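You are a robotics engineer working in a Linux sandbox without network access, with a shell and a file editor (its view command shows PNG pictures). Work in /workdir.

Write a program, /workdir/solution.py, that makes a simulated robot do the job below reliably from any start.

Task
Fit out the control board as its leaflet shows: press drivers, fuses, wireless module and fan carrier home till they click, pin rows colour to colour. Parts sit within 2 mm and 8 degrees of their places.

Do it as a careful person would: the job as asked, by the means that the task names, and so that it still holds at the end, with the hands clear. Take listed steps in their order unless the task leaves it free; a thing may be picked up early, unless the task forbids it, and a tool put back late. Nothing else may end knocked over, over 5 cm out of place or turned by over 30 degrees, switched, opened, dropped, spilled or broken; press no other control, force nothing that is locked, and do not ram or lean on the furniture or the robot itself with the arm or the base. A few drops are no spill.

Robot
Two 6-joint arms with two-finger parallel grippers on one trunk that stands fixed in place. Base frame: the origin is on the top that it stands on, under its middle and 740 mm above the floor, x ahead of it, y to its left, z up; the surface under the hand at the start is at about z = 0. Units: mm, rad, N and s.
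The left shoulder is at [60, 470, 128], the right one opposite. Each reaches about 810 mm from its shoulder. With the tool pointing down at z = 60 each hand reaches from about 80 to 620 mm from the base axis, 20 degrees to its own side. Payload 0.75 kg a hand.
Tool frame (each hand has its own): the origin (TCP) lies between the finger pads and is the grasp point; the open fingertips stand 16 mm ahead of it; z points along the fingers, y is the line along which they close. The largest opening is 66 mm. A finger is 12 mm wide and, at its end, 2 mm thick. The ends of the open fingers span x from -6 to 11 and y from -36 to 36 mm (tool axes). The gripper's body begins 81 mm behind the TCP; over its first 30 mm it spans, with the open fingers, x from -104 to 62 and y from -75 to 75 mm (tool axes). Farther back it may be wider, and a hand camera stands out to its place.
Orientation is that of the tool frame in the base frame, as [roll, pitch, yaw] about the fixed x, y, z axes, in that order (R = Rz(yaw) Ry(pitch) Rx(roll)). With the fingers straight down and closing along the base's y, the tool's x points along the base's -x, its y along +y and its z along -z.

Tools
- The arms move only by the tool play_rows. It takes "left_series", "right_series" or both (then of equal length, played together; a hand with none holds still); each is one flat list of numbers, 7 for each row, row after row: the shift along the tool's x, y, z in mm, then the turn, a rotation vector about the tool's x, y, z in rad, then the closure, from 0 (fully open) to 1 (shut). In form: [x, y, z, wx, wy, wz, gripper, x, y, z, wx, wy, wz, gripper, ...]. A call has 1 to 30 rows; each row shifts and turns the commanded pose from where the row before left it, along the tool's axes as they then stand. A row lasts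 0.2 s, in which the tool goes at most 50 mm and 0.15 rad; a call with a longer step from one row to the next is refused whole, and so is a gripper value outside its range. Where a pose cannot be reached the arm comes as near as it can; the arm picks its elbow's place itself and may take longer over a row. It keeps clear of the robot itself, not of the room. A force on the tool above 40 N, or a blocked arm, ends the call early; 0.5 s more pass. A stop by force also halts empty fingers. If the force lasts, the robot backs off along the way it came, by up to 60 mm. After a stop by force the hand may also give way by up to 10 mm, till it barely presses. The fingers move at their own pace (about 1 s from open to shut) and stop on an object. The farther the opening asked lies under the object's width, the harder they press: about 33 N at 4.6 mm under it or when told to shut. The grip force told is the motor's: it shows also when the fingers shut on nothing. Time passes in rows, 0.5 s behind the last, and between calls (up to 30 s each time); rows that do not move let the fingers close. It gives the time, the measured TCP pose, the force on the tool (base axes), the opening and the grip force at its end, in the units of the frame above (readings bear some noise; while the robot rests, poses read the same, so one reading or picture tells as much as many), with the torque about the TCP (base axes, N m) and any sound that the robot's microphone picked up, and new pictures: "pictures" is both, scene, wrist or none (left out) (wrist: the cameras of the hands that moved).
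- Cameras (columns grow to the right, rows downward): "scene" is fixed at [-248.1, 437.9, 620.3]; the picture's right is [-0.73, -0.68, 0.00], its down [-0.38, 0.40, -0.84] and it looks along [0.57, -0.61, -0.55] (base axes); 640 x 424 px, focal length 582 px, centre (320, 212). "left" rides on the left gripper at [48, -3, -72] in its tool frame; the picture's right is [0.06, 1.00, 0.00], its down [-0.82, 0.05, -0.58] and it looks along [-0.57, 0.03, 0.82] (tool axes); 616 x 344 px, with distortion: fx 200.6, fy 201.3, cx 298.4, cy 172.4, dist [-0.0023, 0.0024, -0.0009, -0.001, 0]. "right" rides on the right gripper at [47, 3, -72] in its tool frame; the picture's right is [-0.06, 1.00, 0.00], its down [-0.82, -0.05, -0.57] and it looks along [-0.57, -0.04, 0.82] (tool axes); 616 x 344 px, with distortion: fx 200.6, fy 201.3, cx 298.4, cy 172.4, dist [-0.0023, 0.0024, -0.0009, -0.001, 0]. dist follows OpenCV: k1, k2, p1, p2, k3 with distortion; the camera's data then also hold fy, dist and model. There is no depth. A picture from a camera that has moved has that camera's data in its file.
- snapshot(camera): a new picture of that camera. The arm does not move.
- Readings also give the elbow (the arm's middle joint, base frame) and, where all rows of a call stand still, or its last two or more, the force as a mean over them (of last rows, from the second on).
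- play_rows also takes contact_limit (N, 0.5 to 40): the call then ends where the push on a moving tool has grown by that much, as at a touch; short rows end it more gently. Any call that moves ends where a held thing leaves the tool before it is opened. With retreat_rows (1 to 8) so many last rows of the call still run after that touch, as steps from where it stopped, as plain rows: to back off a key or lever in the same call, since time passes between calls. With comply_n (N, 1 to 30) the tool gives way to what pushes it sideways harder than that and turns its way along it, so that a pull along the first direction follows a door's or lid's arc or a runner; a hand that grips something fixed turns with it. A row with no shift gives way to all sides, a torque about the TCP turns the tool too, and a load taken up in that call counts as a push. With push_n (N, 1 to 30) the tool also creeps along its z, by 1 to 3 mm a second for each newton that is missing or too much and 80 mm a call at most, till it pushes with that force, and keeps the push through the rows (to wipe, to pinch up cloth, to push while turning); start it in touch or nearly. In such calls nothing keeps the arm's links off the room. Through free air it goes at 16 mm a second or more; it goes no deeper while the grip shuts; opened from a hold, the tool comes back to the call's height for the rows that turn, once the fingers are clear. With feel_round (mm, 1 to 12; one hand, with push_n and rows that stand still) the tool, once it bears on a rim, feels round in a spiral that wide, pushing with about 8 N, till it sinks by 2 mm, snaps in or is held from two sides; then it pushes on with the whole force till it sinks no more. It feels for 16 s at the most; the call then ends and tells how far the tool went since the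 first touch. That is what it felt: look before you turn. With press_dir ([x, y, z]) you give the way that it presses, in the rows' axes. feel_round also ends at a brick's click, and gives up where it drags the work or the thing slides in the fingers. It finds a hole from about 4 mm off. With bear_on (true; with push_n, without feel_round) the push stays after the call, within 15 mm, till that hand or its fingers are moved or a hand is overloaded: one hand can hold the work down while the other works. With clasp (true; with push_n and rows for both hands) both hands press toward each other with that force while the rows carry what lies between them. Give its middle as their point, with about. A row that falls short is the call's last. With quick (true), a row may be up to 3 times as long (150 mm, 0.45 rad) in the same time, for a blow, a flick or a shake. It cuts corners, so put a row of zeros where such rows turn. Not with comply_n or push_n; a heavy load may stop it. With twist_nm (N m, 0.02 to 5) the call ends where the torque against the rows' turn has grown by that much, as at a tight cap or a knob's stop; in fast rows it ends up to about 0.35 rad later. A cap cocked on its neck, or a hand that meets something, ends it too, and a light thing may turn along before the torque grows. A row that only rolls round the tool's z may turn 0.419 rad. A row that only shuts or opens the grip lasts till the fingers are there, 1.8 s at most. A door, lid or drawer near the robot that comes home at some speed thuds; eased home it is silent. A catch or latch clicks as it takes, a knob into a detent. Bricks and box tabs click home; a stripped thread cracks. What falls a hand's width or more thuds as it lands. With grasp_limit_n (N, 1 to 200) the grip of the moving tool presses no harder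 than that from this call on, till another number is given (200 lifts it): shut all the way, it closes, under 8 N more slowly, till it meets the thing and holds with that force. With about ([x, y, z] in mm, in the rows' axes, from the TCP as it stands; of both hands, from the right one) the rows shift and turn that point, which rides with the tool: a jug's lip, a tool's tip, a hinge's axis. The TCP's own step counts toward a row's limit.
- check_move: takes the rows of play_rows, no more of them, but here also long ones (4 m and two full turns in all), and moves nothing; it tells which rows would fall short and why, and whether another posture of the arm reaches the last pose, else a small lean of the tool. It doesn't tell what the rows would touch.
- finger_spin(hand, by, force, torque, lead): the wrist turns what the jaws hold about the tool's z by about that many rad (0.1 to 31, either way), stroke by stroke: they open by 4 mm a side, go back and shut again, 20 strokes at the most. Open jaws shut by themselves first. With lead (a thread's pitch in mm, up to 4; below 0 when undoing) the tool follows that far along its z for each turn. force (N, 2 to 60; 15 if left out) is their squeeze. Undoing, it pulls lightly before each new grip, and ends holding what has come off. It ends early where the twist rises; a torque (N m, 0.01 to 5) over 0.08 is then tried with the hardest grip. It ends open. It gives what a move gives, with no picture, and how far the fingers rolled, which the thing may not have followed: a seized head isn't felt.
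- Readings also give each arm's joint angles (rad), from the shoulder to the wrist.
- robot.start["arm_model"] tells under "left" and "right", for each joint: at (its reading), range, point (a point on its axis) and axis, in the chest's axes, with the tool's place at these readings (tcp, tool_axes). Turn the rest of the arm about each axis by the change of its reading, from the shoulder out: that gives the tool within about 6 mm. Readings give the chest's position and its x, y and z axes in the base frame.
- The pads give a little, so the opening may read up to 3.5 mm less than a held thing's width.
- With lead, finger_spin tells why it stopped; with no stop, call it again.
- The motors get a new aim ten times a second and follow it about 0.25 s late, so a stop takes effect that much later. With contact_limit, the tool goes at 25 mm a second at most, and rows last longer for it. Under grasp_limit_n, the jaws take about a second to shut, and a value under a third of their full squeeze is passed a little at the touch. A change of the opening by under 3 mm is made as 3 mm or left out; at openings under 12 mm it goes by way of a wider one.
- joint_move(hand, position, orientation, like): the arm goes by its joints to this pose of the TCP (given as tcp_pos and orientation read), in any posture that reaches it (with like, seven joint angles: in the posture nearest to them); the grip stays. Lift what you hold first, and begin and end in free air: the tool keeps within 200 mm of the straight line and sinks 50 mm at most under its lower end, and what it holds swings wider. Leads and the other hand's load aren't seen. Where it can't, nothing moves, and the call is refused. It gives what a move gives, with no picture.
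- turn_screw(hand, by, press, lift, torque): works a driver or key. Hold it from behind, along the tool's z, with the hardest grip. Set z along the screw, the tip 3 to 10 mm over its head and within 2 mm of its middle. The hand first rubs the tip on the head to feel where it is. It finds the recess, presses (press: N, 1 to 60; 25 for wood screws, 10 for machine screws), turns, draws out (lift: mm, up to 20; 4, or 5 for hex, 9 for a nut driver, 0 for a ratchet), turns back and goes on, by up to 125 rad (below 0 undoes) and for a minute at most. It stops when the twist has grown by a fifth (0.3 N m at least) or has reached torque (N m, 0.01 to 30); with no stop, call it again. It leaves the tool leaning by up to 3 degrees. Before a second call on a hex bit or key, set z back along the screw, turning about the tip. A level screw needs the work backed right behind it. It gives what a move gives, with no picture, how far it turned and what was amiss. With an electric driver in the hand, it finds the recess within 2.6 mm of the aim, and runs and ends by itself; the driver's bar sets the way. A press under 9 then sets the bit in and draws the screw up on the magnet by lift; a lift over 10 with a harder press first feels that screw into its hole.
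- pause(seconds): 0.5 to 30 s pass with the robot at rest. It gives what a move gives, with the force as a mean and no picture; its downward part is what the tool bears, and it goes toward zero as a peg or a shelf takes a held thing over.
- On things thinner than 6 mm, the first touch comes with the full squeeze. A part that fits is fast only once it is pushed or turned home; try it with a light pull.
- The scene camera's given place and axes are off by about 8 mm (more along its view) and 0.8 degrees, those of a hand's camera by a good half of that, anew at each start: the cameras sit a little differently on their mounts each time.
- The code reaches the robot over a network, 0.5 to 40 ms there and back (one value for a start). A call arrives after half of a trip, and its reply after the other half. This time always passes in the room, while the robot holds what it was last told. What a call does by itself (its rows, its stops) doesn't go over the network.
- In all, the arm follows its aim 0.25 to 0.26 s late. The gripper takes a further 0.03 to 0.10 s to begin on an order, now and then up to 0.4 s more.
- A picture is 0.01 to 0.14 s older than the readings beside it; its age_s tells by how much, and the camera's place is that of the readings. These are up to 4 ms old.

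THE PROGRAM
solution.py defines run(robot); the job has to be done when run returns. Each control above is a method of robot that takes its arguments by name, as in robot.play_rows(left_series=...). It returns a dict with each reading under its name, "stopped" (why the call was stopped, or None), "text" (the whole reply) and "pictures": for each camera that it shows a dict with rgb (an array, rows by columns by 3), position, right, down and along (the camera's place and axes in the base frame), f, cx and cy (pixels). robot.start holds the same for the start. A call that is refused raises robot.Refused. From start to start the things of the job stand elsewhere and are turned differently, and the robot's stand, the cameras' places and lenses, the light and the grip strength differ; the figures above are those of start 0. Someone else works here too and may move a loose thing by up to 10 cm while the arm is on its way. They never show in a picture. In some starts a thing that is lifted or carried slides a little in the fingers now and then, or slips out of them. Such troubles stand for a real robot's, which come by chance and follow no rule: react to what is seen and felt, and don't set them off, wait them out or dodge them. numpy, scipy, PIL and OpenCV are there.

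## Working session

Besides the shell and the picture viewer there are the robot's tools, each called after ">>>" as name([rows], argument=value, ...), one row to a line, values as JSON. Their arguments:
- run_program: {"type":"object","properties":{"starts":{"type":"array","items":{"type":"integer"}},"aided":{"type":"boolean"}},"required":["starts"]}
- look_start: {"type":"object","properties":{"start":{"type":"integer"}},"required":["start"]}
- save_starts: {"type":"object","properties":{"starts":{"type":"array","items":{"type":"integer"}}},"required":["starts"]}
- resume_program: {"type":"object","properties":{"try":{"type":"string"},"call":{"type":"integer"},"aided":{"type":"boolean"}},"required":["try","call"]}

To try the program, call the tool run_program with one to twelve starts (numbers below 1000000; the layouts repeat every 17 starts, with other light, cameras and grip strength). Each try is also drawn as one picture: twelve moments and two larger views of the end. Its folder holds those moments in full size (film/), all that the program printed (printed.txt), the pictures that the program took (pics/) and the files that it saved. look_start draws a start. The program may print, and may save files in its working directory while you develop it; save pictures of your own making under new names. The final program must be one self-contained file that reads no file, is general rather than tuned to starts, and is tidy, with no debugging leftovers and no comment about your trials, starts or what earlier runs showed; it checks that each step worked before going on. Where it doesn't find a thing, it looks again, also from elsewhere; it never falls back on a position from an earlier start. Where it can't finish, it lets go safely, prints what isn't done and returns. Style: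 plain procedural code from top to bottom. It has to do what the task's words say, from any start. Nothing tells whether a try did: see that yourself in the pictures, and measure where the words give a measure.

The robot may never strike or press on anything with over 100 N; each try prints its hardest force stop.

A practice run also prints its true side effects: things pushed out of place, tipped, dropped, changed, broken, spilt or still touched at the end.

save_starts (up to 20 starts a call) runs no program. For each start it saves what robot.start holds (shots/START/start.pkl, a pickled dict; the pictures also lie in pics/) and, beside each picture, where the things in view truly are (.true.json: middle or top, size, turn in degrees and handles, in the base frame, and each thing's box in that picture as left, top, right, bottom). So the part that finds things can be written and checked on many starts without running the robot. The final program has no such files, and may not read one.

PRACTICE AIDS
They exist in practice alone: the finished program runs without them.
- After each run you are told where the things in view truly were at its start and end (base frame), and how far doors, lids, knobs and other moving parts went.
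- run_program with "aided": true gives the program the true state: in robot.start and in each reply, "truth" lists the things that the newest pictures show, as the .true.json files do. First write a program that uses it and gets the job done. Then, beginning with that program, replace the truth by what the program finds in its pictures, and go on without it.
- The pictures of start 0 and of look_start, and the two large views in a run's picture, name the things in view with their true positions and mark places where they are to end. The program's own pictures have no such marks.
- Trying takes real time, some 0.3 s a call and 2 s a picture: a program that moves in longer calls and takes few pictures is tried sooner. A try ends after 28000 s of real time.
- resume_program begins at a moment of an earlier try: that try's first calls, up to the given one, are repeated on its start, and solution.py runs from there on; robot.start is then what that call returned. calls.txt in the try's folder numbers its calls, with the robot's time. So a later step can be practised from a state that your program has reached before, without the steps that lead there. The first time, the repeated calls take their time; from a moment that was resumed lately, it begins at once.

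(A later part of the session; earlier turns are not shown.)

```bash
cd /workdir; cat src/a_base.py src/b_models.py
```

```text
"""Fit out the control board: four motor drivers, two fuses, wireless module, fan carrier.

Both wrist cameras find the things by comparing box models with the pictures. The bolted board
and tray serve to calibrate the arms. A part that lies on its side is picked by the left hand
and passed to the right one, which takes it from its top and presses it home.
"""
import itertools

import cv2
import numpy as np
from scipy.optimize import least_squares
from scipy.spatial.transform import Rotation

cv2.setNumThreads(1)

SIDE = {'left': 1.0, 'right': -1.0}
OTHER = {'left': 'right', 'right': 'left'}
UP = np.array([0.0, 0.0, 1.0])

link = {}       # the robot, what was heard, the map of unknown things, the random numbers
arms = {}       # by hand: commanded pose, readings, calibration, what it holds
things = {}     # by name: kind and pose in the base frame


class Setback(Exception):
    """A step did not work; the part is looked for again."""


class Bump(Setback):
    """A hand has met something on its way."""


MISHAPS = (Setback, ValueError, cv2.error)      # the last two: a picture that shows too little to reckon with


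# ---------------------------------------------------------------- poses

def rot(vector):
    return cv2.Rodrigues(np.asarray(vector, float))[0]


def turn(axis, degrees):
    return rot(np.radians(degrees) * np.eye(3)['xyz'.index(axis)])


def rotvec(R):
    return Rotation.from_matrix(R).as_rotvec()


def pose(R=None, p=(0, 0, 0)):
    T = np.eye(4)
    if R is not None:
        T[:3, :3] = R
    T[:3, 3] = p
    return T


def shift(x, y, z):
    return pose(None, (x, y, z))


def inv(T):
    return pose(T[:3, :3].T, -T[:3, :3].T @ T[:3, 3])


def apply(T, points):
    return np.asarray(points, float) @ T[:3, :3].T + T[:3, 3]


def nudge(T, step):
    """T moved by a shift and a rotation vector along its own axes."""
    return T @ pose(rot(step[3:]), step[:3])


def between(A, B):
    """The step that nudges A onto B."""
    D = inv(A) @ B
    return np.r_[D[:3, 3], rotvec(D[:3, :3])]


def apart(A, B):
    """Distance in mm and angle in degrees."""
    step = between(A, B)
    return np.linalg.norm(step[:3]), np.degrees(np.linalg.norm(step[3:]))


def carry_step(T):
    """Matrix that turns a step of a frame into the step of the frame fixed to it at T."""
    R = T[:3, :3].T
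    return np.block([[R, -R @ np.cross(np.eye(3), T[:3, 3])], [np.zeros((3, 3)), R]])


def unit(vector):
    return np.asarray(vector, float) / np.linalg.norm(vector)


def heading(azimuth, elevation):
    a, e = np.radians([azimuth, elevation])
    return np.array([np.cos(a) * np.cos(e), np.sin(a) * np.cos(e), np.sin(e)])


def axes(z, y):
    """Rotation with this z and, as near as may be, this y."""
    x = unit(np.cross(y, z))
    return np.array([x, np.cross(unit(z), x), unit(z)]).T


# ---------------------------------------------------------------- arms

JOINT_LOW = np.array([-2.0, -1.0, 0.38, -2.6, 0.25, -2.9])
JOINT_HIGH = np.array([2.6, 1.15, 2.75, 2.6, 2.1, 2.9])
FRICTION = np.array([3.5, 14.0, 8.0, 3.5, 3.5, 3.5]) / 1000     # rad that a joint trails its aim
QUARTER = pose(turn('y', 90))
TIP = shift(3.5, 0, 16)     # between the ends of the fingers


def forward(hand, q):
    s = -SIDE[hand]
    return (pose(rot([0, 0, s * q[0]]) @ rot([0, q[1], 0]), [60, -470 * s, 128])
            @ pose(rot([0, q[2] - np.pi / 2, 0]) @ rot([s * q[3], 0, 0]), [59.55, 0, 300])
            @ pose(rot([0, q[4], 0]) @ rot([s * q[5], 0, 0]), [300, 0, 0])
            @ shift(199.8, 0, 0) @ QUARTER)


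def backward(hand, T):
    """Joint angles, elbow up, that put the tool at T; beyond reach the arm is stretched out."""
    s = -SIDE[hand]
    wrist = T[:3, 3] - 199.8 * T[:3, 2] - [60, -470 * s, 128]
    swing, level = np.arctan2(wrist[1], wrist[0]), np.hypot(wrist[0], wrist[1])
    span, upper = np.linalg.norm(wrist), np.hypot(59.55, 300)
    rise = np.arctan2(wrist[2], level) + np.arccos(
        np.clip((upper ** 2 + span ** 2 - 300 ** 2) / (2 * upper * span), -1, 1))
    fall = np.arccos(np.clip((span ** 2 - upper ** 2 - 300 ** 2) / (2 * upper * 300), -1, 1)) - rise
    shoulder = np.pi / 2 - rise - np.arctan2(59.55, 300)
    R = (rot([0, 0, swing]) @ rot([0, fall, 0])).T @ T[:3, :3] @ QUARTER[:3, :3].T
    return np.array([s * swing, shoulder, fall - shoulder + np.pi / 2,
                     s * np.arctan2(R[1, 0], -R[2, 0]), np.arccos(np.clip(R[0, 0], -1, 1)),
                     s * np.arctan2(R[0, 1], R[0, 2])])


def tool_at(hand, q=None):
    """True pose of the tool at these readings, or at the latest ones."""
    return forward(hand, (arms[hand]['q'] if q is None else q) + arms[hand]['offsets'])


def joints_for(hand, T):
    """The readings at which the tool truly is at T."""
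    return backward(hand, T) - arms[hand]['offsets']


def joint_room(hand, T):
    """Distance in rad from the nearest joint limit; negative where T cannot be reached."""
    q = joints_for(hand, T)
    return min((q - JOINT_LOW).min(), (JOINT_HIGH - q).min())


def read_pose(reply, hand):
    return pose(Rotation.from_euler('xyz', reply[hand + '_orientation']).as_matrix(),
                reply[hand + '_tcp_pos'])


def note_readings(reply):
    for hand, arm in arms.items():
        arm['q'] = backward(hand, read_pose(reply, hand))
        arm['gap'] = reply[hand + '_finger_gap']
        arm['squeeze'] = reply[hand + '_gripper_force']
        arm['force'] = np.array(reply[hand + '_force'], float)


def play(hand, aims, pictures='none', **options):
    """Command one hand through these joint aims; returns the last reply."""
    arm = arms[hand]
    poses = [forward(hand, q) for q in aims]
    while True:
        batch, poses = poses[:30], poses[30:]
        rows = [np.r_[between(A, B), arm['grip']] for A, B in zip([arm['aim']] + batch, batch)]
        try:
            reply = link['robot'].play_rows(**{hand + '_series': np.ravel(rows).tolist()},
                                            pictures='none' if poses else pictures, **options)
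        except link['robot'].Refused as refusal:
            raise Setback(str(refusal))
        note_readings(reply)
        heard = ' '.join(line for line in reply['text'].splitlines() if line.startswith('heard'))
        link['clicks'] += 'snap' in heard
        if 'pop' in heard:
            link['doubtful'] = [name for name in JOBS if name not in unfinished()]
        if 'heard' in reply['text']: print('   HEARD', [l for l in reply['text'].splitlines() if 'heard' in l])  # DEBUG
        if reply['stopped']: print('   STOPPED', hand, reply['stopped'], arm['gap'], arm['force'])  # DEBUG
        arm['aim'] = read_pose(reply, hand) if reply['stopped'] or 'push_n' in options else batch[-1]
        if arm['holds'] and (arm['gap'] < 0.5 * arm['holds']['width'] or 'left the' in (reply['stopped'] or '')):
            arm['holds'] = None
            raise Setback('it slipped from the %s hand' % hand)
        if reply['stopped'] or not poses:
            return reply


def in_steps(hand, corners, pace):
    """Joint aims from the present one through these, in rows of at most pace mm."""
    aims, q = [], backward(hand, arms[hand]['aim'])
    for goal in corners:
        count = 1
        while True:
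            qs = np.linspace(q, goal, count + 1)
            poses = [forward(hand, each) for each in qs]
            worst = (np.array([apart(A, B) for A, B in zip(poses, poses[1:])]) / [pace, 8.0]).max()
            if worst <= 1:
                break
            count = max(count + 1, int(count * worst))
        aims += list(qs[1:])
        q = goal
    return aims


def lead(way):
    """How far each aim must lie ahead for the joints to go this way against their friction."""
    return FRICTION * np.clip(way / 0.002, -1, 1)


def swing(hand, stations, pace=42.0, **options):
    """Move by the joints through these readings; where they end corrects the notion of the aim."""
    arm, starts = arms[hand], [arms[hand]['q']] + stations
    aims = in_steps(hand, [b + lead(b - a) for a, b in zip(starts, stations)], pace)
    reply = play(hand, aims + aims[-1:], **options)
    if not reply['stopped']:
        miss, moved = arm['q'] - stations[-1], np.abs(starts[-1] - starts[-2]) > 2 * FRICTION
        arm['aim'] = forward(hand, backward(hand, arm['aim']) + miss - (1 - 0.5 * moved) * np.clip(miss, -0.03, 0.03))
    return reply


def glide(hand, T, pace=15.0, **options):
    """Move the tool to T on a straight line."""
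    A = tool_at(hand)
    step = between(A, T)
    count = int(np.ceil(max(np.linalg.norm(step[:3]) / 30, np.linalg.norm(step[3:]) / 0.15, 1)))
    return swing(hand, [joints_for(hand, nudge(A, step * (i + 1) / count)) for i in range(count)], pace, **options)


def amends(hand, T, joints, lever):
    """The change of these joints that brings the fingertips nearest to T, and how much that is in mm.

    Errors of angle count as they would at the end of this lever."""
    def miss(q):
        return between(tool_at(hand, q) @ TIP, T @ TIP) * [1, 1, 1, lever, lever, lever]

    q = arms[hand]['q']
    rates = np.array([miss(q) - miss(q + 1e-4 * each) for each in np.diag(joints)]).T / 1e-4
    way = np.linalg.solve(rates.T @ rates + 10 ** 2 * np.eye(6), rates.T @ miss(q))
    return way, np.linalg.norm(rates @ way)


def inch(hand, way, joints):
    """A small step; for these joints it also takes up most of the play that friction leaves."""
    q, aim = arms[hand]['q'], backward(hand, arms[hand]['aim'])
    slack = np.clip(FRICTION - (aim - q) * np.sign(way), 0, 2 * FRICTION) * joints
    play(hand, [aim + way + 0.6 * slack * np.clip(way / 0.002, -1, 1)])


def settle(hand, T, within=0.8):
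    """Glide to T and make up for what is left without the shoulder's lift, which sticks the most."""
    joints, stopped = [1, 0, 1, 1, 1, 1], glide(hand, T, 8)['stopped']
    for _ in range(4):
        way, length = amends(hand, T, joints, 30)
        if length < within or stopped or arms[hand]['force'] @ T[:3, 2] < -20:
            return
        inch(hand, 0.8 * way * min(3 / length, 1), joints)


def sink(hand, T, lever):
    """Come down to just over T in steps that never reverse shoulder and elbow; the other joints keep it in line."""
    joints = [1, 0, 0, 1, 1, 1]
    glide(hand, shift(0, 0, 6) @ T, 8)
    for _ in range(7):
        height = (tool_at(hand) @ TIP - T @ TIP)[2, 3]
        if height < 1.5:
            return
        fall = joints_for(hand, shift(0, 0, -min(1.5, height - 0.8)) @ tool_at(hand)) - arms[hand]['q']
        inch(hand, fall + 0.8 * amends(hand, shift(0, 0, height) @ T, joints, lever)[0], joints)


def stay(hand, rows=1, **options):
    return play(hand, [backward(hand, arms[hand]['aim'])] * rows, **options)


def open_to(hand, gap):
    """The fingers go to this gap during the next rows."""
    arms[hand]['grip'] = float(np.clip(1 - gap / 66.0, 0, 1))


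def set_gap(hand, gap):
    open_to(hand, gap)
    stay(hand)


# ---------------------------------------------------------------- pictures

# Sections of a finger in the tool frame: z, the span in x, the span in y beyond half the gap.
FINGER = np.array([[16, -1.6, 8.5, 0.1, 1.5], [-24, -16.0, 16.4, 4.1, 19.7],
                   [-44, -23.2, 25.0, 6.1, 29.0], [-72, -33.3, 25.0, 8.9, 32.0]])


def finger_corners(gap, sign, margin=0.0):
    """Corners of the sections of one finger, grown by margin."""
    return np.array([[[x, sign * (gap / 2 + y), z + margin]
                      for x in (x0 - margin, x1 + margin) for y in (y0 - margin, y1 + margin)]
                     for z, x0, x1, y0, y1 in FINGER])


def view_from(reply, hand):
    """A picture without distortion, with the readings that go with it."""
    picture = reply['pictures'][hand]
    K = np.array([[picture['f'], 0, picture['cx']], [0, picture.get('fy', picture['f']), picture['cy']],
                  [0, 0, 1.0]])
    maps = cv2.initUndistortRectifyMap(K, np.array(picture.get('dist', np.zeros(5)), float), None, K,
                                       picture['rgb'].shape[1::-1], cv2.CV_32FC1)
    rgb = cv2.remap(np.ascontiguousarray(picture['rgb']), *maps, cv2.INTER_CUBIC,
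                    borderMode=cv2.BORDER_REPLICATE)
    return dict(hand=hand, rgb=rgb, K=K, q={h: arms[h]['q'] for h in arms},
                gap={h: arms[h]['gap'] for h in arms})


def snap(hand):
    return view_from(link['robot'].snapshot(camera=hand), hand)


def camera_of(view):
    hand = view['hand']
    return tool_at(hand, view['q'][hand]) @ arms[hand]['mount']


def pixels(K, points):
    depth = np.maximum(points[..., 2:], 3.0)
    return points[..., :2] / depth * [K[0, 0], K[1, 1]] + K[:2, 2]


def fill_hull(mask, K, points):
    points = points[points[:, 2] > 3]
    if len(points):
        outline = cv2.convexHull(np.clip(pixels(K, points) * 8, -3e4, 3e4).astype(np.int32))
        cv2.fillConvexPoly(mask, outline, 0, shift=3)


def unhidden(view):
    """1 where the fingers of neither hand are in the way; a finger behind what it holds hides nothing."""
    mask = np.ones(view['rgb'].shape[:2], np.uint8)
    to_camera = inv(camera_of(view))
    for hand in arms:
        T = to_camera @ tool_at(hand, view['q'][hand])
        for sign in (1, -1):
            if hand == view['hand'] or not arms[hand]['holds'] or sign * inv(T)[1, 3] > -20:
                corners = apply(T, finger_corners(view['gap'][hand], sign, 0.8 if hand == view['hand'] else 1.5))
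                for near, far in zip(corners, corners[1:]):
                    fill_hull(mask, view['K'], np.linspace(near, far, 8).reshape(-1, 3))
    return mask


def looking_at(hand, target, distance, azimuth, elevation, low=0.0):
    """Tool pose whose camera sees target from that side; low turns the view past it."""
    away = heading(azimuth, elevation)
    R = turn('z', azimuth + 180) @ turn('y', elevation - 55 - low) @ np.diag([-1.0, 1.0, -1.0])
    return pose(R, np.asarray(target) + distance * away - R @ arms[hand]['mount'][:3, 3])


def begin(robot):
    link.update(robot=robot, clicks=0, misses=0, doubtful=[], blocked=[], clutter=np.full(MAP_SHAPE, UNSEEN, np.float32),
                random=np.random.default_rng(0))
    things.clear()
    for hand in SIDE:
        picture, tool = robot.start['pictures'][hand], read_pose(robot.start, hand)
        R = Rotation.from_matrix(np.array([picture['right'], picture['down'], picture['along']]).T)
        mount = inv(tool) @ pose(R.as_matrix(), picture['position'])
        arms[hand] = dict(aim=tool, grip=0.0, offsets=np.zeros(6), mount=mount, holds=None)
    note_readings(robot.start)
# ---------------------------------------------------------------- what the things look like

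(TABLE, ORANGE, GREEN, RED, BLACK, WHITE, YELLOW, PINK, BLUE, GOLD, NAVY, STEEL, BRASS, ANY) = range(14)

# Colour against that of the table, least and most brightness of a face, spread of the hue.
COLOURS = np.array([
    [1.00, 1.00, 1.00, 0.45, 1.20, 0.035], [1.58, 0.78, 0.36, 0.28, 1.40, 0.11],
    [0.38, 0.62, 0.44, 0.40, 2.00, 0.12], [1.45, 0.42, 0.41, 0.22, 1.60, 0.14],
    [0.43, 0.39, 0.38, 0.20, 1.45, 0.09], [1.85, 1.72, 1.58, 0.33, 1.40, 0.05],
    [1.62, 1.25, 0.33, 0.18, 1.40, 0.12], [1.50, 0.95, 1.05, 0.25, 1.40, 0.08],
    [0.27, 0.56, 1.06, 0.30, 1.80, 0.13], [1.25, 0.86, 0.17, 0.30, 1.80, 0.12],
    [0.35, 0.41, 0.66, 0.35, 1.50, 0.10], [1.15, 1.09, 1.05, 0.45, 2.00, 0.05],
    [1.00, 0.84, 0.60, 0.30, 1.90, 0.12]])
PALEST = {YELLOW: 0.4, GOLD: 0.5}       # share of the hue that is left under glare; 0.6 for the others

# The leaflet's order: each part's kind and the place of its underside on the board.
SOCKET_TOP = 20.7
JOBS = {'driver X': ('blue', 17.6, 51, SOCKET_TOP), 'driver Y': ('blue', 17.6, 17, SOCKET_TOP),
        'driver Z': ('blue', 17.6, -17, SOCKET_TOP), 'driver E': ('gold', 17.6, -51, SOCKET_TOP),
        '10 A fuse': ('red', -27.3, 52.05, 20.55), '20 A fuse': ('yellow', -27.3, 16, 20.55),
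        'wireless module': ('module', -26.3, -46.1, SOCKET_TOP), 'fan carrier': ('carrier', 17.55, 0, 16.5)}


def blocks(colour, xs, ys, length, width, z0, z1):
    """A group of equal boxes, one at each x and y."""
    return [[x - length / 2, y - width / 2, z0, x + length / 2, y + width / 2, z1, colour]
            for x in np.atleast_1d(xs) for y in np.atleast_1d(ys)]


def spaced(count, pitch):
    return (np.arange(count) - (count - 1) / 2) * pitch


def both(a):
    return np.array([-a, a])


def header(colour, x, ys, length, width, pins, rows):
    """Sockets with a coloured and a black row of holes."""
    ys = np.atleast_1d(ys)
    return [blocks(colour, x, ys + width / 4, length, width / 2, 11.9, SOCKET_TOP),
            blocks(BLACK, x, ys - width / 4, length, width / 2, 11.9, SOCKET_TOP),
            blocks(BLACK, x + spaced(pins, 2.54), ys + rows / 2, 2.0, 2.0, SOCKET_TOP, SOCKET_TOP + 0.02)]


def board_shape():
    groups = [blocks(ORANGE, -0.8, 0, 111.4, 188.4, 0, 3.7), blocks(GREEN, 0, 0, 100.4, 144.2, 10.3, 11.9),
              blocks(BLACK, 0, 0, 97.4, 141.2, 3.7, 10.3), blocks(WHITE, 42.6, spaced(4, 34), 6.3, 13.3, 11.9, 19.1),
              blocks(BLACK, -24.5, -15, 13.8, 13.8, 11.9, 13.8)]
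    groups += header(RED, 17.6, spaced(4, 34), 24.6, 19.4, 8, 12.7) + header(WHITE, -26.3, -46.1, 29.7, 24.5, 10, 17.8)
    for colour, y in ((RED, 52.05), (YELLOW, 16.0)):
        groups += [blocks(colour, -27.3, y, 10.1, 23.1, 11.9, 20.55),
                   blocks(BLACK, -27.3, y + both(4.6), 1.8, 5.95, 20.55, 20.57)]
    for y in both(1):
        groups += [blocks(ORANGE, 17.6, 83.9 * y, 48.2, 16, 3.7, 16.5), blocks(ORANGE, 0, 104.5 * y, 23.8, 23.8, 0, 3.7),
                   blocks(BLACK, 17.55 + both(14), 84 * y, 5.75, 5.75, 16.5, 16.52)]
    return groups


def tray_shape():
    ys = spaced(4, 45)
    return ([blocks(BLACK, 0.1, 0, 93.6, 171.4, 0, 5)] + [blocks(PINK, 26, y, 34, 30, 5, 14) for y in ys]
            + [blocks(PINK, -26, y, 34, 30, 5, 14) for y in ys[1:]]
            + [blocks(BLACK, 26, np.add.outer(ys, both(6.35)).ravel(), 20.9, 2.6, 14, 14.02),
               blocks(BLACK, -26, ys[1] + both(8.9), 25.9, 2.6, 14, 14.02),
               blocks(BLACK, -26, np.add.outer(ys[2:], both(4.6)).ravel(), 2.4, 6.6, 14, 14.02)])


def driver_shape(sink, plate):
    return [blocks(RED, 0, 6.35, 20.3, 2.5, 0, 2.35), blocks(BLACK, 0, -6.35, 20.3, 2.5, 0, 2.35),
            blocks(plate, 0, 0, 20.3, 15.3, 2.35, 3.95), blocks(BLACK, 0, 0, 9, 9, 3.95, 5.05),
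            blocks(sink, 0, 0, 14.9, 11.2, 5.05, 16.9), blocks(sink, 0, spaced(4, 2.25), 14.94, 1.4, 6.9, 16.92),
            blocks(BRASS, spaced(8, 2.54), both(6.35), 1.1, 1.1, -6, 0)]


def module_shape():
    return [blocks(WHITE, 0, 8.9, 25.4, 2.3, 0, 2.8), blocks(BLACK, 0, -8.9, 25.4, 2.3, 0, 2.8),
            blocks(NAVY, 0, 0, 25.4, 20.2, 2.8, 4.4), blocks(WHITE, 0, 8.9, 25.4, 2.35, 4.4, 4.95),
            blocks(BLACK, 0, -8.9, 25.4, 2.35, 4.4, 4.95), blocks(STEEL, -3.2, 0, 16, 13.6, 4.4, 8.35),
            blocks(STEEL, 9.1, 0, 5.5, 14, 4.4, 4.45), blocks(BRASS, spaced(10, 2.54), both(8.9), 0.7, 0.7, -6, 0)]


def fuse_shape(colour):
    return [blocks(colour, 0, 0, 4.85, 19, 0, 12.15), blocks(STEEL, 0, both(4.6), 1.1, 5.4, -6.3, 0)]


def carrier_shape():
    return [blocks(WHITE, 0, 0, 43.8, 180, 26, 30), blocks(WHITE, 0, both(84.1), 43, 11.8, 0, 26),
            blocks(BLACK, 0, 0, 39.8, 39.8, 30, 39.6), blocks(WHITE, both(14), both(84), 4.6, 4.6, -8, 0)]


def fan_shape():
    return carrier_shape()[2:3]


def extruder_shape():
    return [blocks(ANY, 0, 0, 84, 164, 0, 80), blocks(ANY, 0, 0, 40, 120, 80, 106)]


def nuts_shape():
    """The extruder's cover nuts, by which it is found, over a point of its foot."""
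    return [blocks(YELLOW, 0, both(45), 19, 19, 90, 104), blocks(STEEL, 0, 0, 1, 1, 0, 1)]


def leaflet_shape():
    """A sheet that leans back on its stand, as a flight of steps."""
    return [[[0.5 * z, -210, z, 190, 210, z + 12, ANY] for z in range(0, 264, 12)]]
```

```bash
cd /workdir; cat src/c_see.py src/d_fit.py
```

```text
# ---------------------------------------------------------------- models

CORNERS = np.array(list(itertools.product((0, 1), repeat=3)))
DIRECTIONS = np.array([heading(137.508 * i, np.degrees(np.arcsin((i + 0.5) / 40 - 1))) for i in range(80)])
models = {}


def corners_of(boxes):
    return boxes[:, None, :3] * (1 - CORNERS) + boxes[:, None, 3:6] * CORNERS


def surface_points(boxes, count):
    """Evenly spread points on the boxes: place, normal and colour."""
    sizes = boxes[:, 3:6] - boxes[:, :3]
    areas = sizes.prod(1)[:, None] / sizes
    counts = np.diff(np.round(np.r_[0, np.cumsum(np.repeat(areas, 2))] * count / areas.sum() / 2))
    rows = []
    for (box, k, side), n in zip(itertools.product(boxes, range(3), (0, 1)), counts.astype(int)):
        i = np.arange(n) + 0.5
        part = np.roll(np.c_[np.full(n, side), i / max(n, 1), (i * 0.618034) % 1], k, axis=1)
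        normal = np.eye(3)[k] * (2 * side - 1)
        rows.append(np.c_[box[:3] + part * (box[3:6] - box[:3]) + 0.005 * normal,
                          np.tile(np.r_[normal, box[6]], (n, 1))])
    return np.vstack(rows), 2 * areas.sum() / count


def box_model(groups):
    boxes = np.array([box for group in groups for box in group], float)
    group = np.repeat(np.arange(len(groups)), [len(g) for g in groups])
    low, high = boxes[:, :3].min(0), boxes[:, 3:6].max(0)
    return dict(boxes=boxes, group=np.r_[0, (3 * group[:, None] + [1, 2, 3]).ravel()],
                middle=(low + high) / 2, radius=np.linalg.norm(high - low) / 2, pins=-low[2])


def build_model(groups, count, **facts):
    """Boxes, and surface points with the directions from which each is seen."""
    model = dict(box_model(groups), **facts)
    boxes = model['boxes']
    corners = corners_of(boxes).reshape(-1, 3)
    model['hull'] = corners[np.unique((corners @ DIRECTIONS.T).argmax(0))]
    points, area = surface_points(boxes, count)
    seen = []
    for d in DIRECTIONS + 1e-4:
        a, b = (boxes[:, :3] - points[:, None, :3]) / d, (boxes[:, 3:6] - points[:, None, :3]) / d
        enter, leave = np.minimum(a, b).max(2), np.maximum(a, b).min(2)
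        seen.append(~((enter < leave) & (leave > 0)).any(1) | (points[:, 3:6] @ d < 0))
    keep = (np.array(seen) & (DIRECTIONS @ points[:, 3:6].T > 0)).any(0)
    model.update(points=points[keep, :3].astype(np.float32), normals=points[keep, 3:6].astype(np.float32),
                 colours=points[keep, 6].astype(int), seen=np.array(seen, np.float32)[:, keep] * area)
    return model


def build_models():
    """All kinds of things; rests are the ways in which a loose one may lie, each with its odds."""
    def tumbled(side, end, odds):
        return dict(rests=[turn('x', a) for a in (0, side, -side, 180)] + [turn('y', a) for a in both(end)], odds=odds)

    driver = tumbled(101, 102, [0.97, 1, 1, 0.97, 0.9, 0.9])
    fuse = dict(rests=[turn('y', 90), turn('y', -90), turn('x', 90), turn('x', -90), turn('x', 180), np.eye(3)],
                odds=[1, 1, 0.9, 0.9, 0.9, 0.85])
    models.update(board=build_model(board_shape(), 3000), tray=build_model(tray_shape(), 3000),
                  blue=build_model(driver_shape(BLUE, WHITE), 1100, **driver),
                  gold=build_model(driver_shape(GOLD, BLACK), 1100, **driver),
                  module=build_model(module_shape(), 1100, **tumbled(88, 88, [1, 0.9, 0.9, 0.95, 0.85, 0.85])),
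                  red=build_model(fuse_shape(RED), 500, **fuse), yellow=build_model(fuse_shape(YELLOW), 500, **fuse),
                  carrier=build_model(carrier_shape(), 1200, rests=[np.eye(3)]), fan=build_model(fan_shape(), 300),
                  extruder=build_model(extruder_shape(), 100), nuts=build_model(nuts_shape(), 2400),
                  leaflet=build_model(leaflet_shape(), 14000))


def window(view, model, T, pad):
    """The part of the picture that the model covers at T (camera frame)."""
    uv = pixels(view['K'], apply(T, corners_of(model['boxes']).reshape(-1, 3)))
    size = view['rgb'].shape[1::-1]
    return np.r_[np.clip(uv.min(0) - pad, 0, size), np.clip(uv.max(0) + pad + 1, 0, size)].astype(int)


def rays(view, win, fine):
    K = view['K']
    u, v = (win[k] - 0.5 + (np.arange((win[k + 2] - win[k]) * fine) + 0.5) / fine for k in (0, 1))
    x, y = np.meshgrid((u - K[0, 2]) / K[0, 0], (v - K[1, 2]) / K[1, 1])
    return np.dstack([x, y, np.ones_like(x)]).astype(np.float32)


def render(view, model, T, win, fine):
    """Face numbers (0 for none) and depths of the model at T (camera frame)."""
    boxes = model['boxes']
    inverse = [1 / (c + np.float32(1e-9))
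               for c in cv2.split(cv2.transform(rays(view, win, fine), T[:3, :3].T.astype(np.float32)))]
    corners = apply(T, corners_of(boxes))
    uv = (pixels(view['K'], corners) - win[:2] + 0.5) * fine
    low, high = np.maximum(uv.min(1) - 1, 0).astype(int), np.maximum(uv.max(1) + 2, 0).astype(int)
    sides = (boxes[:, :6] - np.tile(inv(T)[:3, 3], 2)).astype(np.float32)
    face, depth = np.zeros(inverse[0].shape, np.int32), np.full(inverse[0].shape, 1e4, np.float32)
    for i in np.nonzero(corners[..., 2].min(1) > 3)[0]:
        part = np.s_[low[i, 1]:high[i, 1], low[i, 0]:high[i, 0]]
        a, b = ([sides[i, k + j] * inverse[k][part] for k in range(3)] for j in (0, 3))
        enter = [np.minimum(a[k], b[k]) for k in range(3)]
        near = np.maximum(np.maximum(enter[0], enter[1]), enter[2])
        far = np.minimum(np.minimum(np.maximum(a[0], b[0]), np.maximum(a[1], b[1])), np.maximum(a[2], b[2]))
        hit = (near < far) & (near < depth[part])
        np.copyto(depth[part], near, where=hit)
        np.copyto(face[part], 3 * i + np.where(near == enter[2], 3, 1 + (near == enter[1])), where=hit,
                  casting='unsafe')
    return face, depth


def blur(image, sigma):
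    return cv2.GaussianBlur(image, (0, 0), sigma) if sigma > 0 else image


# ---------------------------------------------------------------- colours

def hue_and_light(rgb):
    logs = np.log(rgb + np.float32(0.06))
    return (np.stack([logs[..., 0] - logs[..., 2], logs[..., 1] - (logs[..., 0] + logs[..., 2]) / 2], -1),
            np.log(rgb.mean(-1) + np.float32(0.06)))


def table_colour(views):
    """The most common colour of the table top in these pictures."""
    samples = []
    for view in views:
        C = camera_of(view)
        d = rays(view, whole(view), 1)[::4, ::4] @ C[:3, :3].T
        P = C[:3, 3] + d * C[2, 3] / np.maximum(-d[..., 2:], 1e-3)
        samples.append(view['rgb'][::4, ::4][(unhidden(view)[::4, ::4] > 0) & (np.abs(P[..., 0] - 250) < 180)
                                             & (np.abs(P[..., 1]) < 400)])
    samples = np.vstack(samples).astype(np.float32)
    for _ in range(3):
        middle = np.median(samples, axis=0)
        samples = samples[np.linalg.norm(hue_and_light(samples / middle)[0], axis=1) < 0.1]
    return middle


def cut(image, win):
    return image[win[1]:win[3], win[0]:win[2]]


def lighting(view):
    """How brightly the table is lit around each pixel."""
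    if 'light' not in view:
        rgb = view['rgb'][2::4, 2::4] / arms[view['hand']]['table']
        hue, light = hue_and_light(rgb)
        table = (np.linalg.norm(hue, axis=2) < 0.05) & (np.abs(light + 0.05) < 0.55) & (unhidden(view)[2::4, 2::4] > 0)
        sums = np.dstack([table * rgb.mean(2), table]).astype(np.float32)
        sums = blur(sums, 5) + 0.1 * sums.mean((0, 1)) + 0.003
        view['light'] = sums[..., 0] / sums[..., 1]
    return cv2.resize(view['light'], view['rgb'].shape[1::-1])


def likeness(view, win):
    """How much each pixel looks like each of the colours, from 0 to 1."""
    rgb = blur(cut(view['rgb'], win).astype(np.float32), 0.5) / arms[view['hand']]['table']
    rgb /= cut(lighting(view), win)[..., None]
    hue, light = hue_and_light(rgb)
    u, v = cv2.split(hue)
    maps = []
    for colour, row in enumerate(COLOURS.astype(np.float32)):
        own = hue_and_light(row[:3])[0]
        darkest, brightest = hue_and_light(row[3:5, None] * row[:3])[1]
        palest = np.where(light > brightest - 0.3, PALEST.get(colour, 0.6), 0.6).astype(np.float32)
        along = np.clip((u * own[0] + v * own[1]) / (own @ own), palest, 1.35) if own @ own > 0.16 else 1
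        off = ((u - along * own[0]) ** 2 + (v - along * own[1]) ** 2) / row[5] ** 2
        off = 1 + (off + ((light - np.clip(light, darkest, brightest)) / 0.12) ** 2) / 6
        maps.append(1 / (off * off * off))
    return np.array(maps, np.float32)


def whole(view):
    return np.r_[0, 0, view['rgb'].shape[1::-1]]


def halved(view):
    K = np.array([[0.5, 0, -0.25], [0, 0.5, -0.25], [0, 0, 1]]) @ view['K']
    return dict(view, rgb=cv2.resize(view['rgb'], None, fx=0.5, fy=0.5, interpolation=cv2.INTER_AREA), K=K)


def model_of(name):
    return models[things[name]['kind']]


def others(name):
    return [other for other in things if other != name]


def backdrop(view, win, known):
    """Colours of the known things, the table being all else."""
    colour, depth = np.full((win[3] - win[1], win[2] - win[0]), TABLE), np.float32(1e4)
    for name in known:
        face, near = render(view, model_of(name), inv(camera_of(view)) @ things[name]['pose'], win, 1)
        colour = np.where(near < depth, model_of(name)['boxes'][(face - 1) // 3, 6].astype(int), colour)
        depth = np.minimum(depth, near)
    return colour


def usualness(like, colour):
    """How well the colours that are expected, give or take two pixels, explain each pixel."""
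    usual = (colour == ANY).astype(np.float32)
    for k in np.setdiff1d(colour, [ANY]):
        usual = np.maximum(usual, like[k] * cv2.dilate((colour == k).astype(np.uint8), np.ones((5, 5), np.uint8)))
    return usual


def clue_from(view, win, known=()):
    """For each colour, how much better it explains each pixel than the known things do."""
    like = likeness(view, win)
    usual = usualness(like, backdrop(view, win, known))
    free = cut(unhidden(view), win).astype(np.float32)
    free[[0, -1]] = free[:, [0, -1]] = 0
    maps = (1 - usual) * (1.2 * like + 0.2 - 0.5 * like.max(0)) - 0.9 * usual * (1 - like)
    maps = np.vstack([[usual - 1], maps[1:], [1 - 4 * usual]]) * free
    K = view['K'] - np.c_[np.zeros((3, 2)), [win[0], win[1], 0]]
    return dict(K=K, to_camera=inv(camera_of(view)), free=free, maps=maps, soft=0, softened=maps)


def clues_around(views, point, radius, known):
    """Clues from those pictures that show this place."""
    clues, ball = [], dict(boxes=np.r_[[-radius] * 3, [radius] * 3][None])
    for view in views:
        middle = apply(inv(camera_of(view)), point)
        win = window(view, ball, shift(*middle), 0)
        if middle[2] > 30 and min(win[2:] - win[:2]) > 12:
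            clues.append(clue_from(view, win, known))
    return clues
# ---------------------------------------------------------------- finding a pose by its colours

def softened(clue, soft):
    if soft != clue['soft']:
        maps = np.array([blur(each, soft) for each in clue['maps']])
        maps[:, [0, -1]] = maps[:, :, [0, -1]] = 0
        clue.update(soft=soft, softened=maps)
    return clue['softened']


def rate(clues, model, poses, soft=0, stride=1, share=False):
    """Sum of the clues over the pixels that the model covers at each pose.

    With share, also the number of those pixels that are in view."""
    points, normals = model['points'][::stride], model['normals'][::stride]
    total, count = np.zeros(len(poses)), np.zeros(len(poses))
    for clue, first in itertools.product(clues, range(0, len(poses), 400)):
        maps = softened(clue, soft)
        height, width = maps.shape[1:]
        T = clue['to_camera'] @ poses[first:first + 400]
        eye = -np.einsum('nji,nj->ni', T[:, :3, :3], T[:, :3, 3]).astype(np.float32)
        P = (clue['K'] @ T[:, :3]).astype(np.float32)
        u, v, z = (P[:, k, :3] @ points.T + P[:, k, 3:] for k in range(3))
        z = 1 / np.maximum(z, 20)
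        u, v = np.clip(u * z, 0, width - 1), np.clip(v * z, 0, height - 1)
        area = model['seen'][((eye - model['middle']) @ DIRECTIONS.T).argmax(1), ::stride]
        area = area * np.maximum(eye @ normals.T - (points * normals).sum(1), 0) * z * z * z
        rows = v + (model['colours'][::stride] * height).astype(np.float32)
        value = cv2.remap(maps.reshape(-1, width), u, rows, cv2.INTER_LINEAR)
        scale = stride * clue['K'][0, 0] ** 2
        total[first:first + 400] += (area * value).sum(1) * scale
        if share:
            count[first:first + 400] += (area * cv2.remap(clue['free'], u, v, cv2.INTER_LINEAR)).sum(1) * scale
    return (total, count) if share else total


def varied(T, middle, frame, steps):
    """T shifted and turned about the model's middle by each step, given in frame."""
    poses = np.tile(np.eye(4), (len(steps), 1, 1))
    poses[:, :3, :3] = Rotation.from_rotvec(np.radians(steps[:, 3:]) @ frame.T).as_matrix() @ T[:3, :3]
    poses[:, :3, 3] = apply(T, middle) + steps[:, :3] @ frame.T - poses[:, :3, :3] @ middle
    return poses


def climb(clues, model, T, spread, softs, frame=np.eye(3), trust=None):
    """Improve a pose by drawing ever closer around the best draws; trust weighs each pose."""
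    mean, shape = np.zeros(6), np.eye(6)
    for soft in softs:
        draws = mean + link['random'].standard_normal((120, 6)) @ np.linalg.cholesky(shape).T
        poses = varied(T, model['middle'], frame, draws * spread)
        score = rate(clues, model, poses, soft, 2 if soft > 1 else 1)
        score += 0.01 * np.abs(score.max()) * ((trust(poses) if trust else 0) - 0.3 * (draws ** 2).sum(1))
        best = draws[np.argsort(-score)[:15]]
        shape = 0.3 * shape + 0.7 * ((best - mean).T @ (best - mean)) / len(best) + 1e-4 * np.eye(6)
        mean = best[:10].mean(0)
    return varied(T, model['middle'], frame, mean[None] * spread)[0]


def distinct(poses, scores, count, distance, angle):
    """The best poses that differ from each other."""
    chosen = []
    for T in poses[np.argsort(-scores)[:400]]:
        if len(chosen) < count and all((np.array(apart(T, U)) > [distance, angle]).any() for U in chosen):
            chosen.append(T)
    return chosen


def spread_out(model, rests, xs, ys, yaws):
    """The model resting in each way at each place with each yaw."""
    turns = np.array([turn('z', yaw) @ R for R in rests for yaw in yaws])
    places = np.array(list(itertools.product(xs, ys, [0.0])))
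    poses = np.tile(np.eye(4), (len(turns), len(places), 1, 1))
    poses[..., :3, :3] = turns[:, None]
    poses[..., :3, 3] = places - (turns @ model['middle'])[:, None]
    poses[..., 2, 3] = -(turns[:, 2] @ corners_of(model['boxes']).reshape(-1, 3).T).min(1)[:, None]
    return poses.reshape(-1, 4, 4)


# ---------------------------------------------------------------- refining a pose by its edges

def shrink(image, fine):
    return cv2.resize(image, (image.shape[1] // fine, image.shape[0] // fine), interpolation=cv2.INTER_AREA)


def painted(seen, group, free, fine):
    """The groups of faces in the colours that suit the picture best, before what lies around."""
    def mean(image):
        image = cv2.resize(image, group.shape[::-1], interpolation=cv2.INTER_NEAREST).reshape(-1, 3)
        return np.stack([np.bincount(group.ravel(), image[:, k] * weight) for k in range(3)], 1) / count

    weight = cv2.resize(free, group.shape[::-1], interpolation=cv2.INTER_NEAREST).ravel()
    count = np.bincount(group.ravel(), weight)[:, None] + 1e-3
    outside = shrink((group == 0).astype(np.float32), fine)
    clear = ((blur(outside, 1.1) > 0.97) * free + np.float32(1e-6))[..., None]
    around = np.dstack([seen * clear, clear])
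    around = blur(around, 2.0) + 1e-3 * cv2.blur(cv2.blur(around, (15, 15)), (15, 15))
    around = around[..., :3] / around[..., 3:]
    colours = mean(seen).astype(np.float32)
    for _ in range(4):
        colours[0] = 0
        drawn = blur(shrink(colours[group], fine) + around * outside[..., None], 0.7)
        colours = np.clip(colours + 1.2 * mean(np.clip(seen - drawn, -40, 40)), 0, 255).astype(np.float32)
    return drawn


def edge_terms(view, model, T, soft, free):
    """Rows of the least squares problem for a step of the model at T (camera frame)."""
    win, fine = window(view, model, T, 6), 2
    if min(win[2:] - win[:2]) < 8:
        return np.zeros((1, 6)), np.ones(1)
    face, depth = render(view, model, T, win, fine)
    seen, free = cut(view['rgb'], win).astype(np.float32), cut(free, win).astype(np.float32)
    drawn = painted(seen, model['group'][face], free, fine)
    miss, drawn = (blur(a, soft) - 0.9 * blur(a, 2.5 + 2 * soft) for a in ((seen - drawn) * free[..., None], drawn))
    du, dv = cv2.Sobel(drawn, -1, 1, 0, ksize=1) / 2, cv2.Sobel(drawn, -1, 0, 1, ksize=1) / 2
    steep = (du * du + dv * dv).sum(2)
    depth = cv2.erode(depth[1::2, 1::2].copy(), np.ones((int(2 * soft + 3) * 2 + 1,) * 2, np.uint8))
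    allowed = (8 / (1 + soft)) ** 2 + blur(steep, 1 + soft) * (0.5 + soft) ** 2
    weight = free * (depth < 5e3) / (1 + blur((miss * miss).sum(2), 1 + soft) / allowed)
    use = (weight > 0.02) & (steep > 2 / (1 + soft) ** 2)
    ray, z, root = rays(view, win, 1)[use], depth[use][:, None], np.sqrt(weight[use])[:, None]
    gu, gv = du[use] * view['K'][0, 0] * root / z, dv[use] * view['K'][1, 1] * root / z
    slope = np.stack([gu, gv, -gu * ray[:, :1] - gv * ray[:, 1:2]], -1) @ T[:3, :3]
    J = -np.concatenate([slope, np.cross(apply(inv(T), ray * z)[:, None], slope)], -1)
    return J.reshape(-1, 6), (miss[use] * root).ravel()


def mismatch(view, model, poses):
    """How badly the model, in the colours that suit it best, draws the picture at each pose."""
    poses = inv(camera_of(view)) @ np.array(poses)
    wins = np.array([window(view, model, T, 5) for T in poses])
    win = np.r_[wins[:, :2].min(0), wins[:, 2:].max(0)]
    if min(win[2:] - win[:2]) < 8:
        return np.zeros(len(poses))
    seen, free = cut(view['rgb'], win).astype(np.float32), cut(unhidden(view), win).astype(np.float32)
    misses = [seen - painted(seen, model['group'][render(view, model, T, win, 2)[0]], free, 2) for T in poses]
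    misses = [miss * free[..., None] - 0.9 * blur(miss * free[..., None], 2.5) for miss in misses]
    return np.array([(np.log1p((miss * miss).sum(2) / 300) * free).sum() for miss in misses])


def clear_of(view, names):
    """1 where neither fingers nor these things are seen."""
    mask = unhidden(view)
    for name in names:
        T = inv(camera_of(view)) @ things[name]['pose']
        for corners in corners_of(model_of(name)['boxes'] + np.r_[[-1.2] * 3, [1.2] * 3, 0]):
            fill_hull(mask, view['K'], apply(T, corners))
    return mask


def refine(views, model, T, leeway=(8, 8, 8, 20, 20, 20), frame=np.eye(3), expected=None, masks=None, ground=None):
    """The pose near T whose edges suit the pictures best, within leeway (mm and degrees in frame) of the expected one.

    The last picture tells the place; the other cameras may stand a little beside their readings.
    With a ground, the model is drawn to rest on it."""
    def along(R):
        """Matrix that turns a step of T into a shift and a turn of the model's middle along these axes."""
        return carry_step(pose(T[:3, :3].T @ R, model['middle']))

    def stiffness(rows, sigma):
        rows = rows / np.r_[sigma[:3], np.radians(sigma[3:])][:, None]
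        return rows.T @ rows

    def doubt(view, H):
        """How stiffly this view holds the model, and the matrix that keeps of a step what moves it across the picture.

        The smaller the model looks, the less a picture tells of its distance and slant."""
        ray = apply(T, model['middle']) - camera_of(view)[:3, 3]
        size = model['radius'] * view['K'][0, 0] / np.linalg.norm(ray)
        beside, twist = (0.03, 0.03) if view is views[-1] else (0.9, 0.5)
        rows, across = along(axes(ray, camera_of(view)[:3, 0])), [0, 1, 5]
        steps = np.linalg.inv(rows)[:, across]
        rows[across] = np.linalg.solve(steps.T @ H @ steps + 1e-3 * np.eye(3), steps.T @ H + 1e-3 * rows[across])
        sigma = [beside, beside, beside + 0.7 * np.linalg.norm(ray) / size, 120 / size, 120 / size, twist]
        return stiffness(rows, sigma), steps @ rows[across]

    expected, n = T if expected is None else expected, len(views)
    masks, offsets, keep = masks or [unhidden(view) for view in views], np.zeros((n, 6)), np.zeros((n, 6, 6))
    for soft in (1.5, 0.7, 0.7, 0, 0, 0):
        A, b = np.zeros((n + 1, 6, n + 1, 6)), np.zeros((n + 1, 6))
        A[n, :, n] = stiffness(along(frame), leeway)
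        b[n] = A[n, :, n] @ between(T, expected)
        for i, view in enumerate(views):
            J, miss = edge_terms(view, model, inv(camera_of(view)) @ nudge(T, offsets[i]), soft, masks[i])
            noise = 8 * (1 + soft) ** 2 * (miss @ miss + 50) / max(len(miss), 1)
            held, keep[i] = doubt(view, J.T @ J / noise)
            for j, k in itertools.product((i, n), repeat=2):
                A[j, :, k] += J.T @ J / noise + (held if j == k == i else 0)
            b[[i, n]] += 1.2 * J.T @ miss / noise
            b[i] -= held @ offsets[i]
        if ground is not None:
            points = np.vstack([model['points'], model['hull']])
            heights = apply(T, points)[:, 2] - on_map(ground, apply(T, points))
            slope = np.r_[T[2, :3], np.cross(points[heights < heights.min() + 1].mean(0), T[2, :3])]
            A[n, :, n] += np.outer(slope, slope) / 0.5 ** 2
            b[n] -= slope * np.clip(heights.min(), -3, 3) / 0.5 ** 2
        step = np.linalg.solve(A.reshape(6 * n + 6, -1), b.ravel()).reshape(-1, 6)
        T, offsets = nudge(T, step[n]), offsets + np.einsum('nij,nj->ni', keep, step[:n])
    return T


# ---------------------------------------------------------------- calibration

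def calibrate_mount(hand, views):
    """Shift the camera on its mount till the open fingers' outline lies on that in the pictures."""
    grey = blur(np.mean([view['rgb'].mean(2) for view in views], 0).astype(np.float32), 0.7)
    K, to_camera, half = views[0]['K'], inv(arms[hand]['mount']), views[0]['gap'][hand] / 2
    points, normals = [], []
    for sign in (1, -1):
        edges = [([7.0, 0.15, 16], [-0.1, 0.15, 16], -1), ([-2.3, 0.35, 14], [-17.8, 4.65, -29], -1),
                 ([8.9, 2.3, 14], [14.8, 15.8, -16], 1)]
        for a, b, outward in edges:
            line = (np.linspace(a, b, 16) + [0, half, 0]) * [1, sign, 1]
            along = unit(np.diff(pixels(K, apply(to_camera, line[[0, -1]])), axis=0)[0])
            points.append(line)
            normals.append(np.tile(outward * sign * np.array([along[1], -along[0]]), (16, 1)))
    points, normals, best = np.vstack(points), np.vstack(normals), np.zeros(3)
    for pitch, count, reach, image in ((0.8, 29, 2.0, np.log(grey + 20)), (0.25, 13, 1.2, grey), (0.06, 11, 1.0, grey)):
        shifts = best + np.array(list(itertools.product(spaced(count, pitch), repeat=3))) * [1, 1, 2]
        uv = pixels(K, apply(to_camera, points - shifts[:, None]))
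        outer, inner = (cv2.remap(image, (uv + side * normals).astype(np.float32), None, cv2.INTER_CUBIC,
                                  borderMode=cv2.BORDER_REPLICATE) for side in (reach, -reach))
        best = shifts[(outer - inner).sum(1).argmax()]
    arms[hand]['mount'] = arms[hand]['first mount'] = shift(*best) @ arms[hand]['mount']


def sighting(view, name, T, mask):
    """Points of a fixed thing at T and their pixels, or None where too little of it is seen."""
    model, T = model_of(name), inv(camera_of(view)) @ T
    points = model['points'][model['normals'][:, 2] > 0.5].astype(float)
    uv = pixels(view['K'], apply(T, points))
    shown = cv2.remap(mask, uv[None].astype(np.float32), None, cv2.INTER_NEAREST)[0] > 0
    if shown.mean() < 0.4:
        return None
    pick = np.nonzero(shown)[0][::shown.sum() // 20]
    return dict(name=name, hand=view['hand'], q=view['q'][view['hand']], K=view['K'], points=points[pick], uv=uv[pick])


def calibrate_arms(sightings):
    """Joint offsets, camera turns and places of the fixed things that suit all sightings."""
    names = sorted({seen['name'] for seen in sightings})

    def adopt(x):
        for i, arm in enumerate(arms.values()):
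            arm['offsets'] = x[9 * i:9 * i + 6]
            arm['mount'] = TIP @ pose(rot(x[9 * i + 6:9 * i + 9])) @ inv(TIP) @ arm['first mount']
        for name, (px, py, yaw) in zip(names, x[18:].reshape(-1, 3)):
            things[name]['pose'] = pose(rot([0, 0, yaw]), [px, py, 0])

    def misses(x):
        adopt(x)
        rows = [x[:18] / np.tile([0.02, 0.01, 0.01, 0.05, 0.03, 0.04, 0.006, 0.006, 0.006], 2)]
        for seen in sightings:
            T = inv(tool_at(seen['hand'], seen['q']) @ arms[seen['hand']]['mount']) @ things[seen['name']]['pose']
            miss = (pixels(seen['K'], apply(T, seen['points'])) - seen['uv']).ravel()
            seen['miss'] = np.sqrt(np.mean(miss ** 2))
            rows.append(miss / np.sqrt(1 + seen['miss'] / 0.7))
        return np.concatenate(rows)

    start = [np.r_[arm['offsets'], 0, 0, 0] for arm in arms.values()]
    start += [np.r_[things[name]['pose'][:2, 3], rotvec(things[name]['pose'][:3, :3])[2]] for name in names]
    misses(least_squares(misses, np.concatenate(start), method='lm', xtol=1e-5).x)
```

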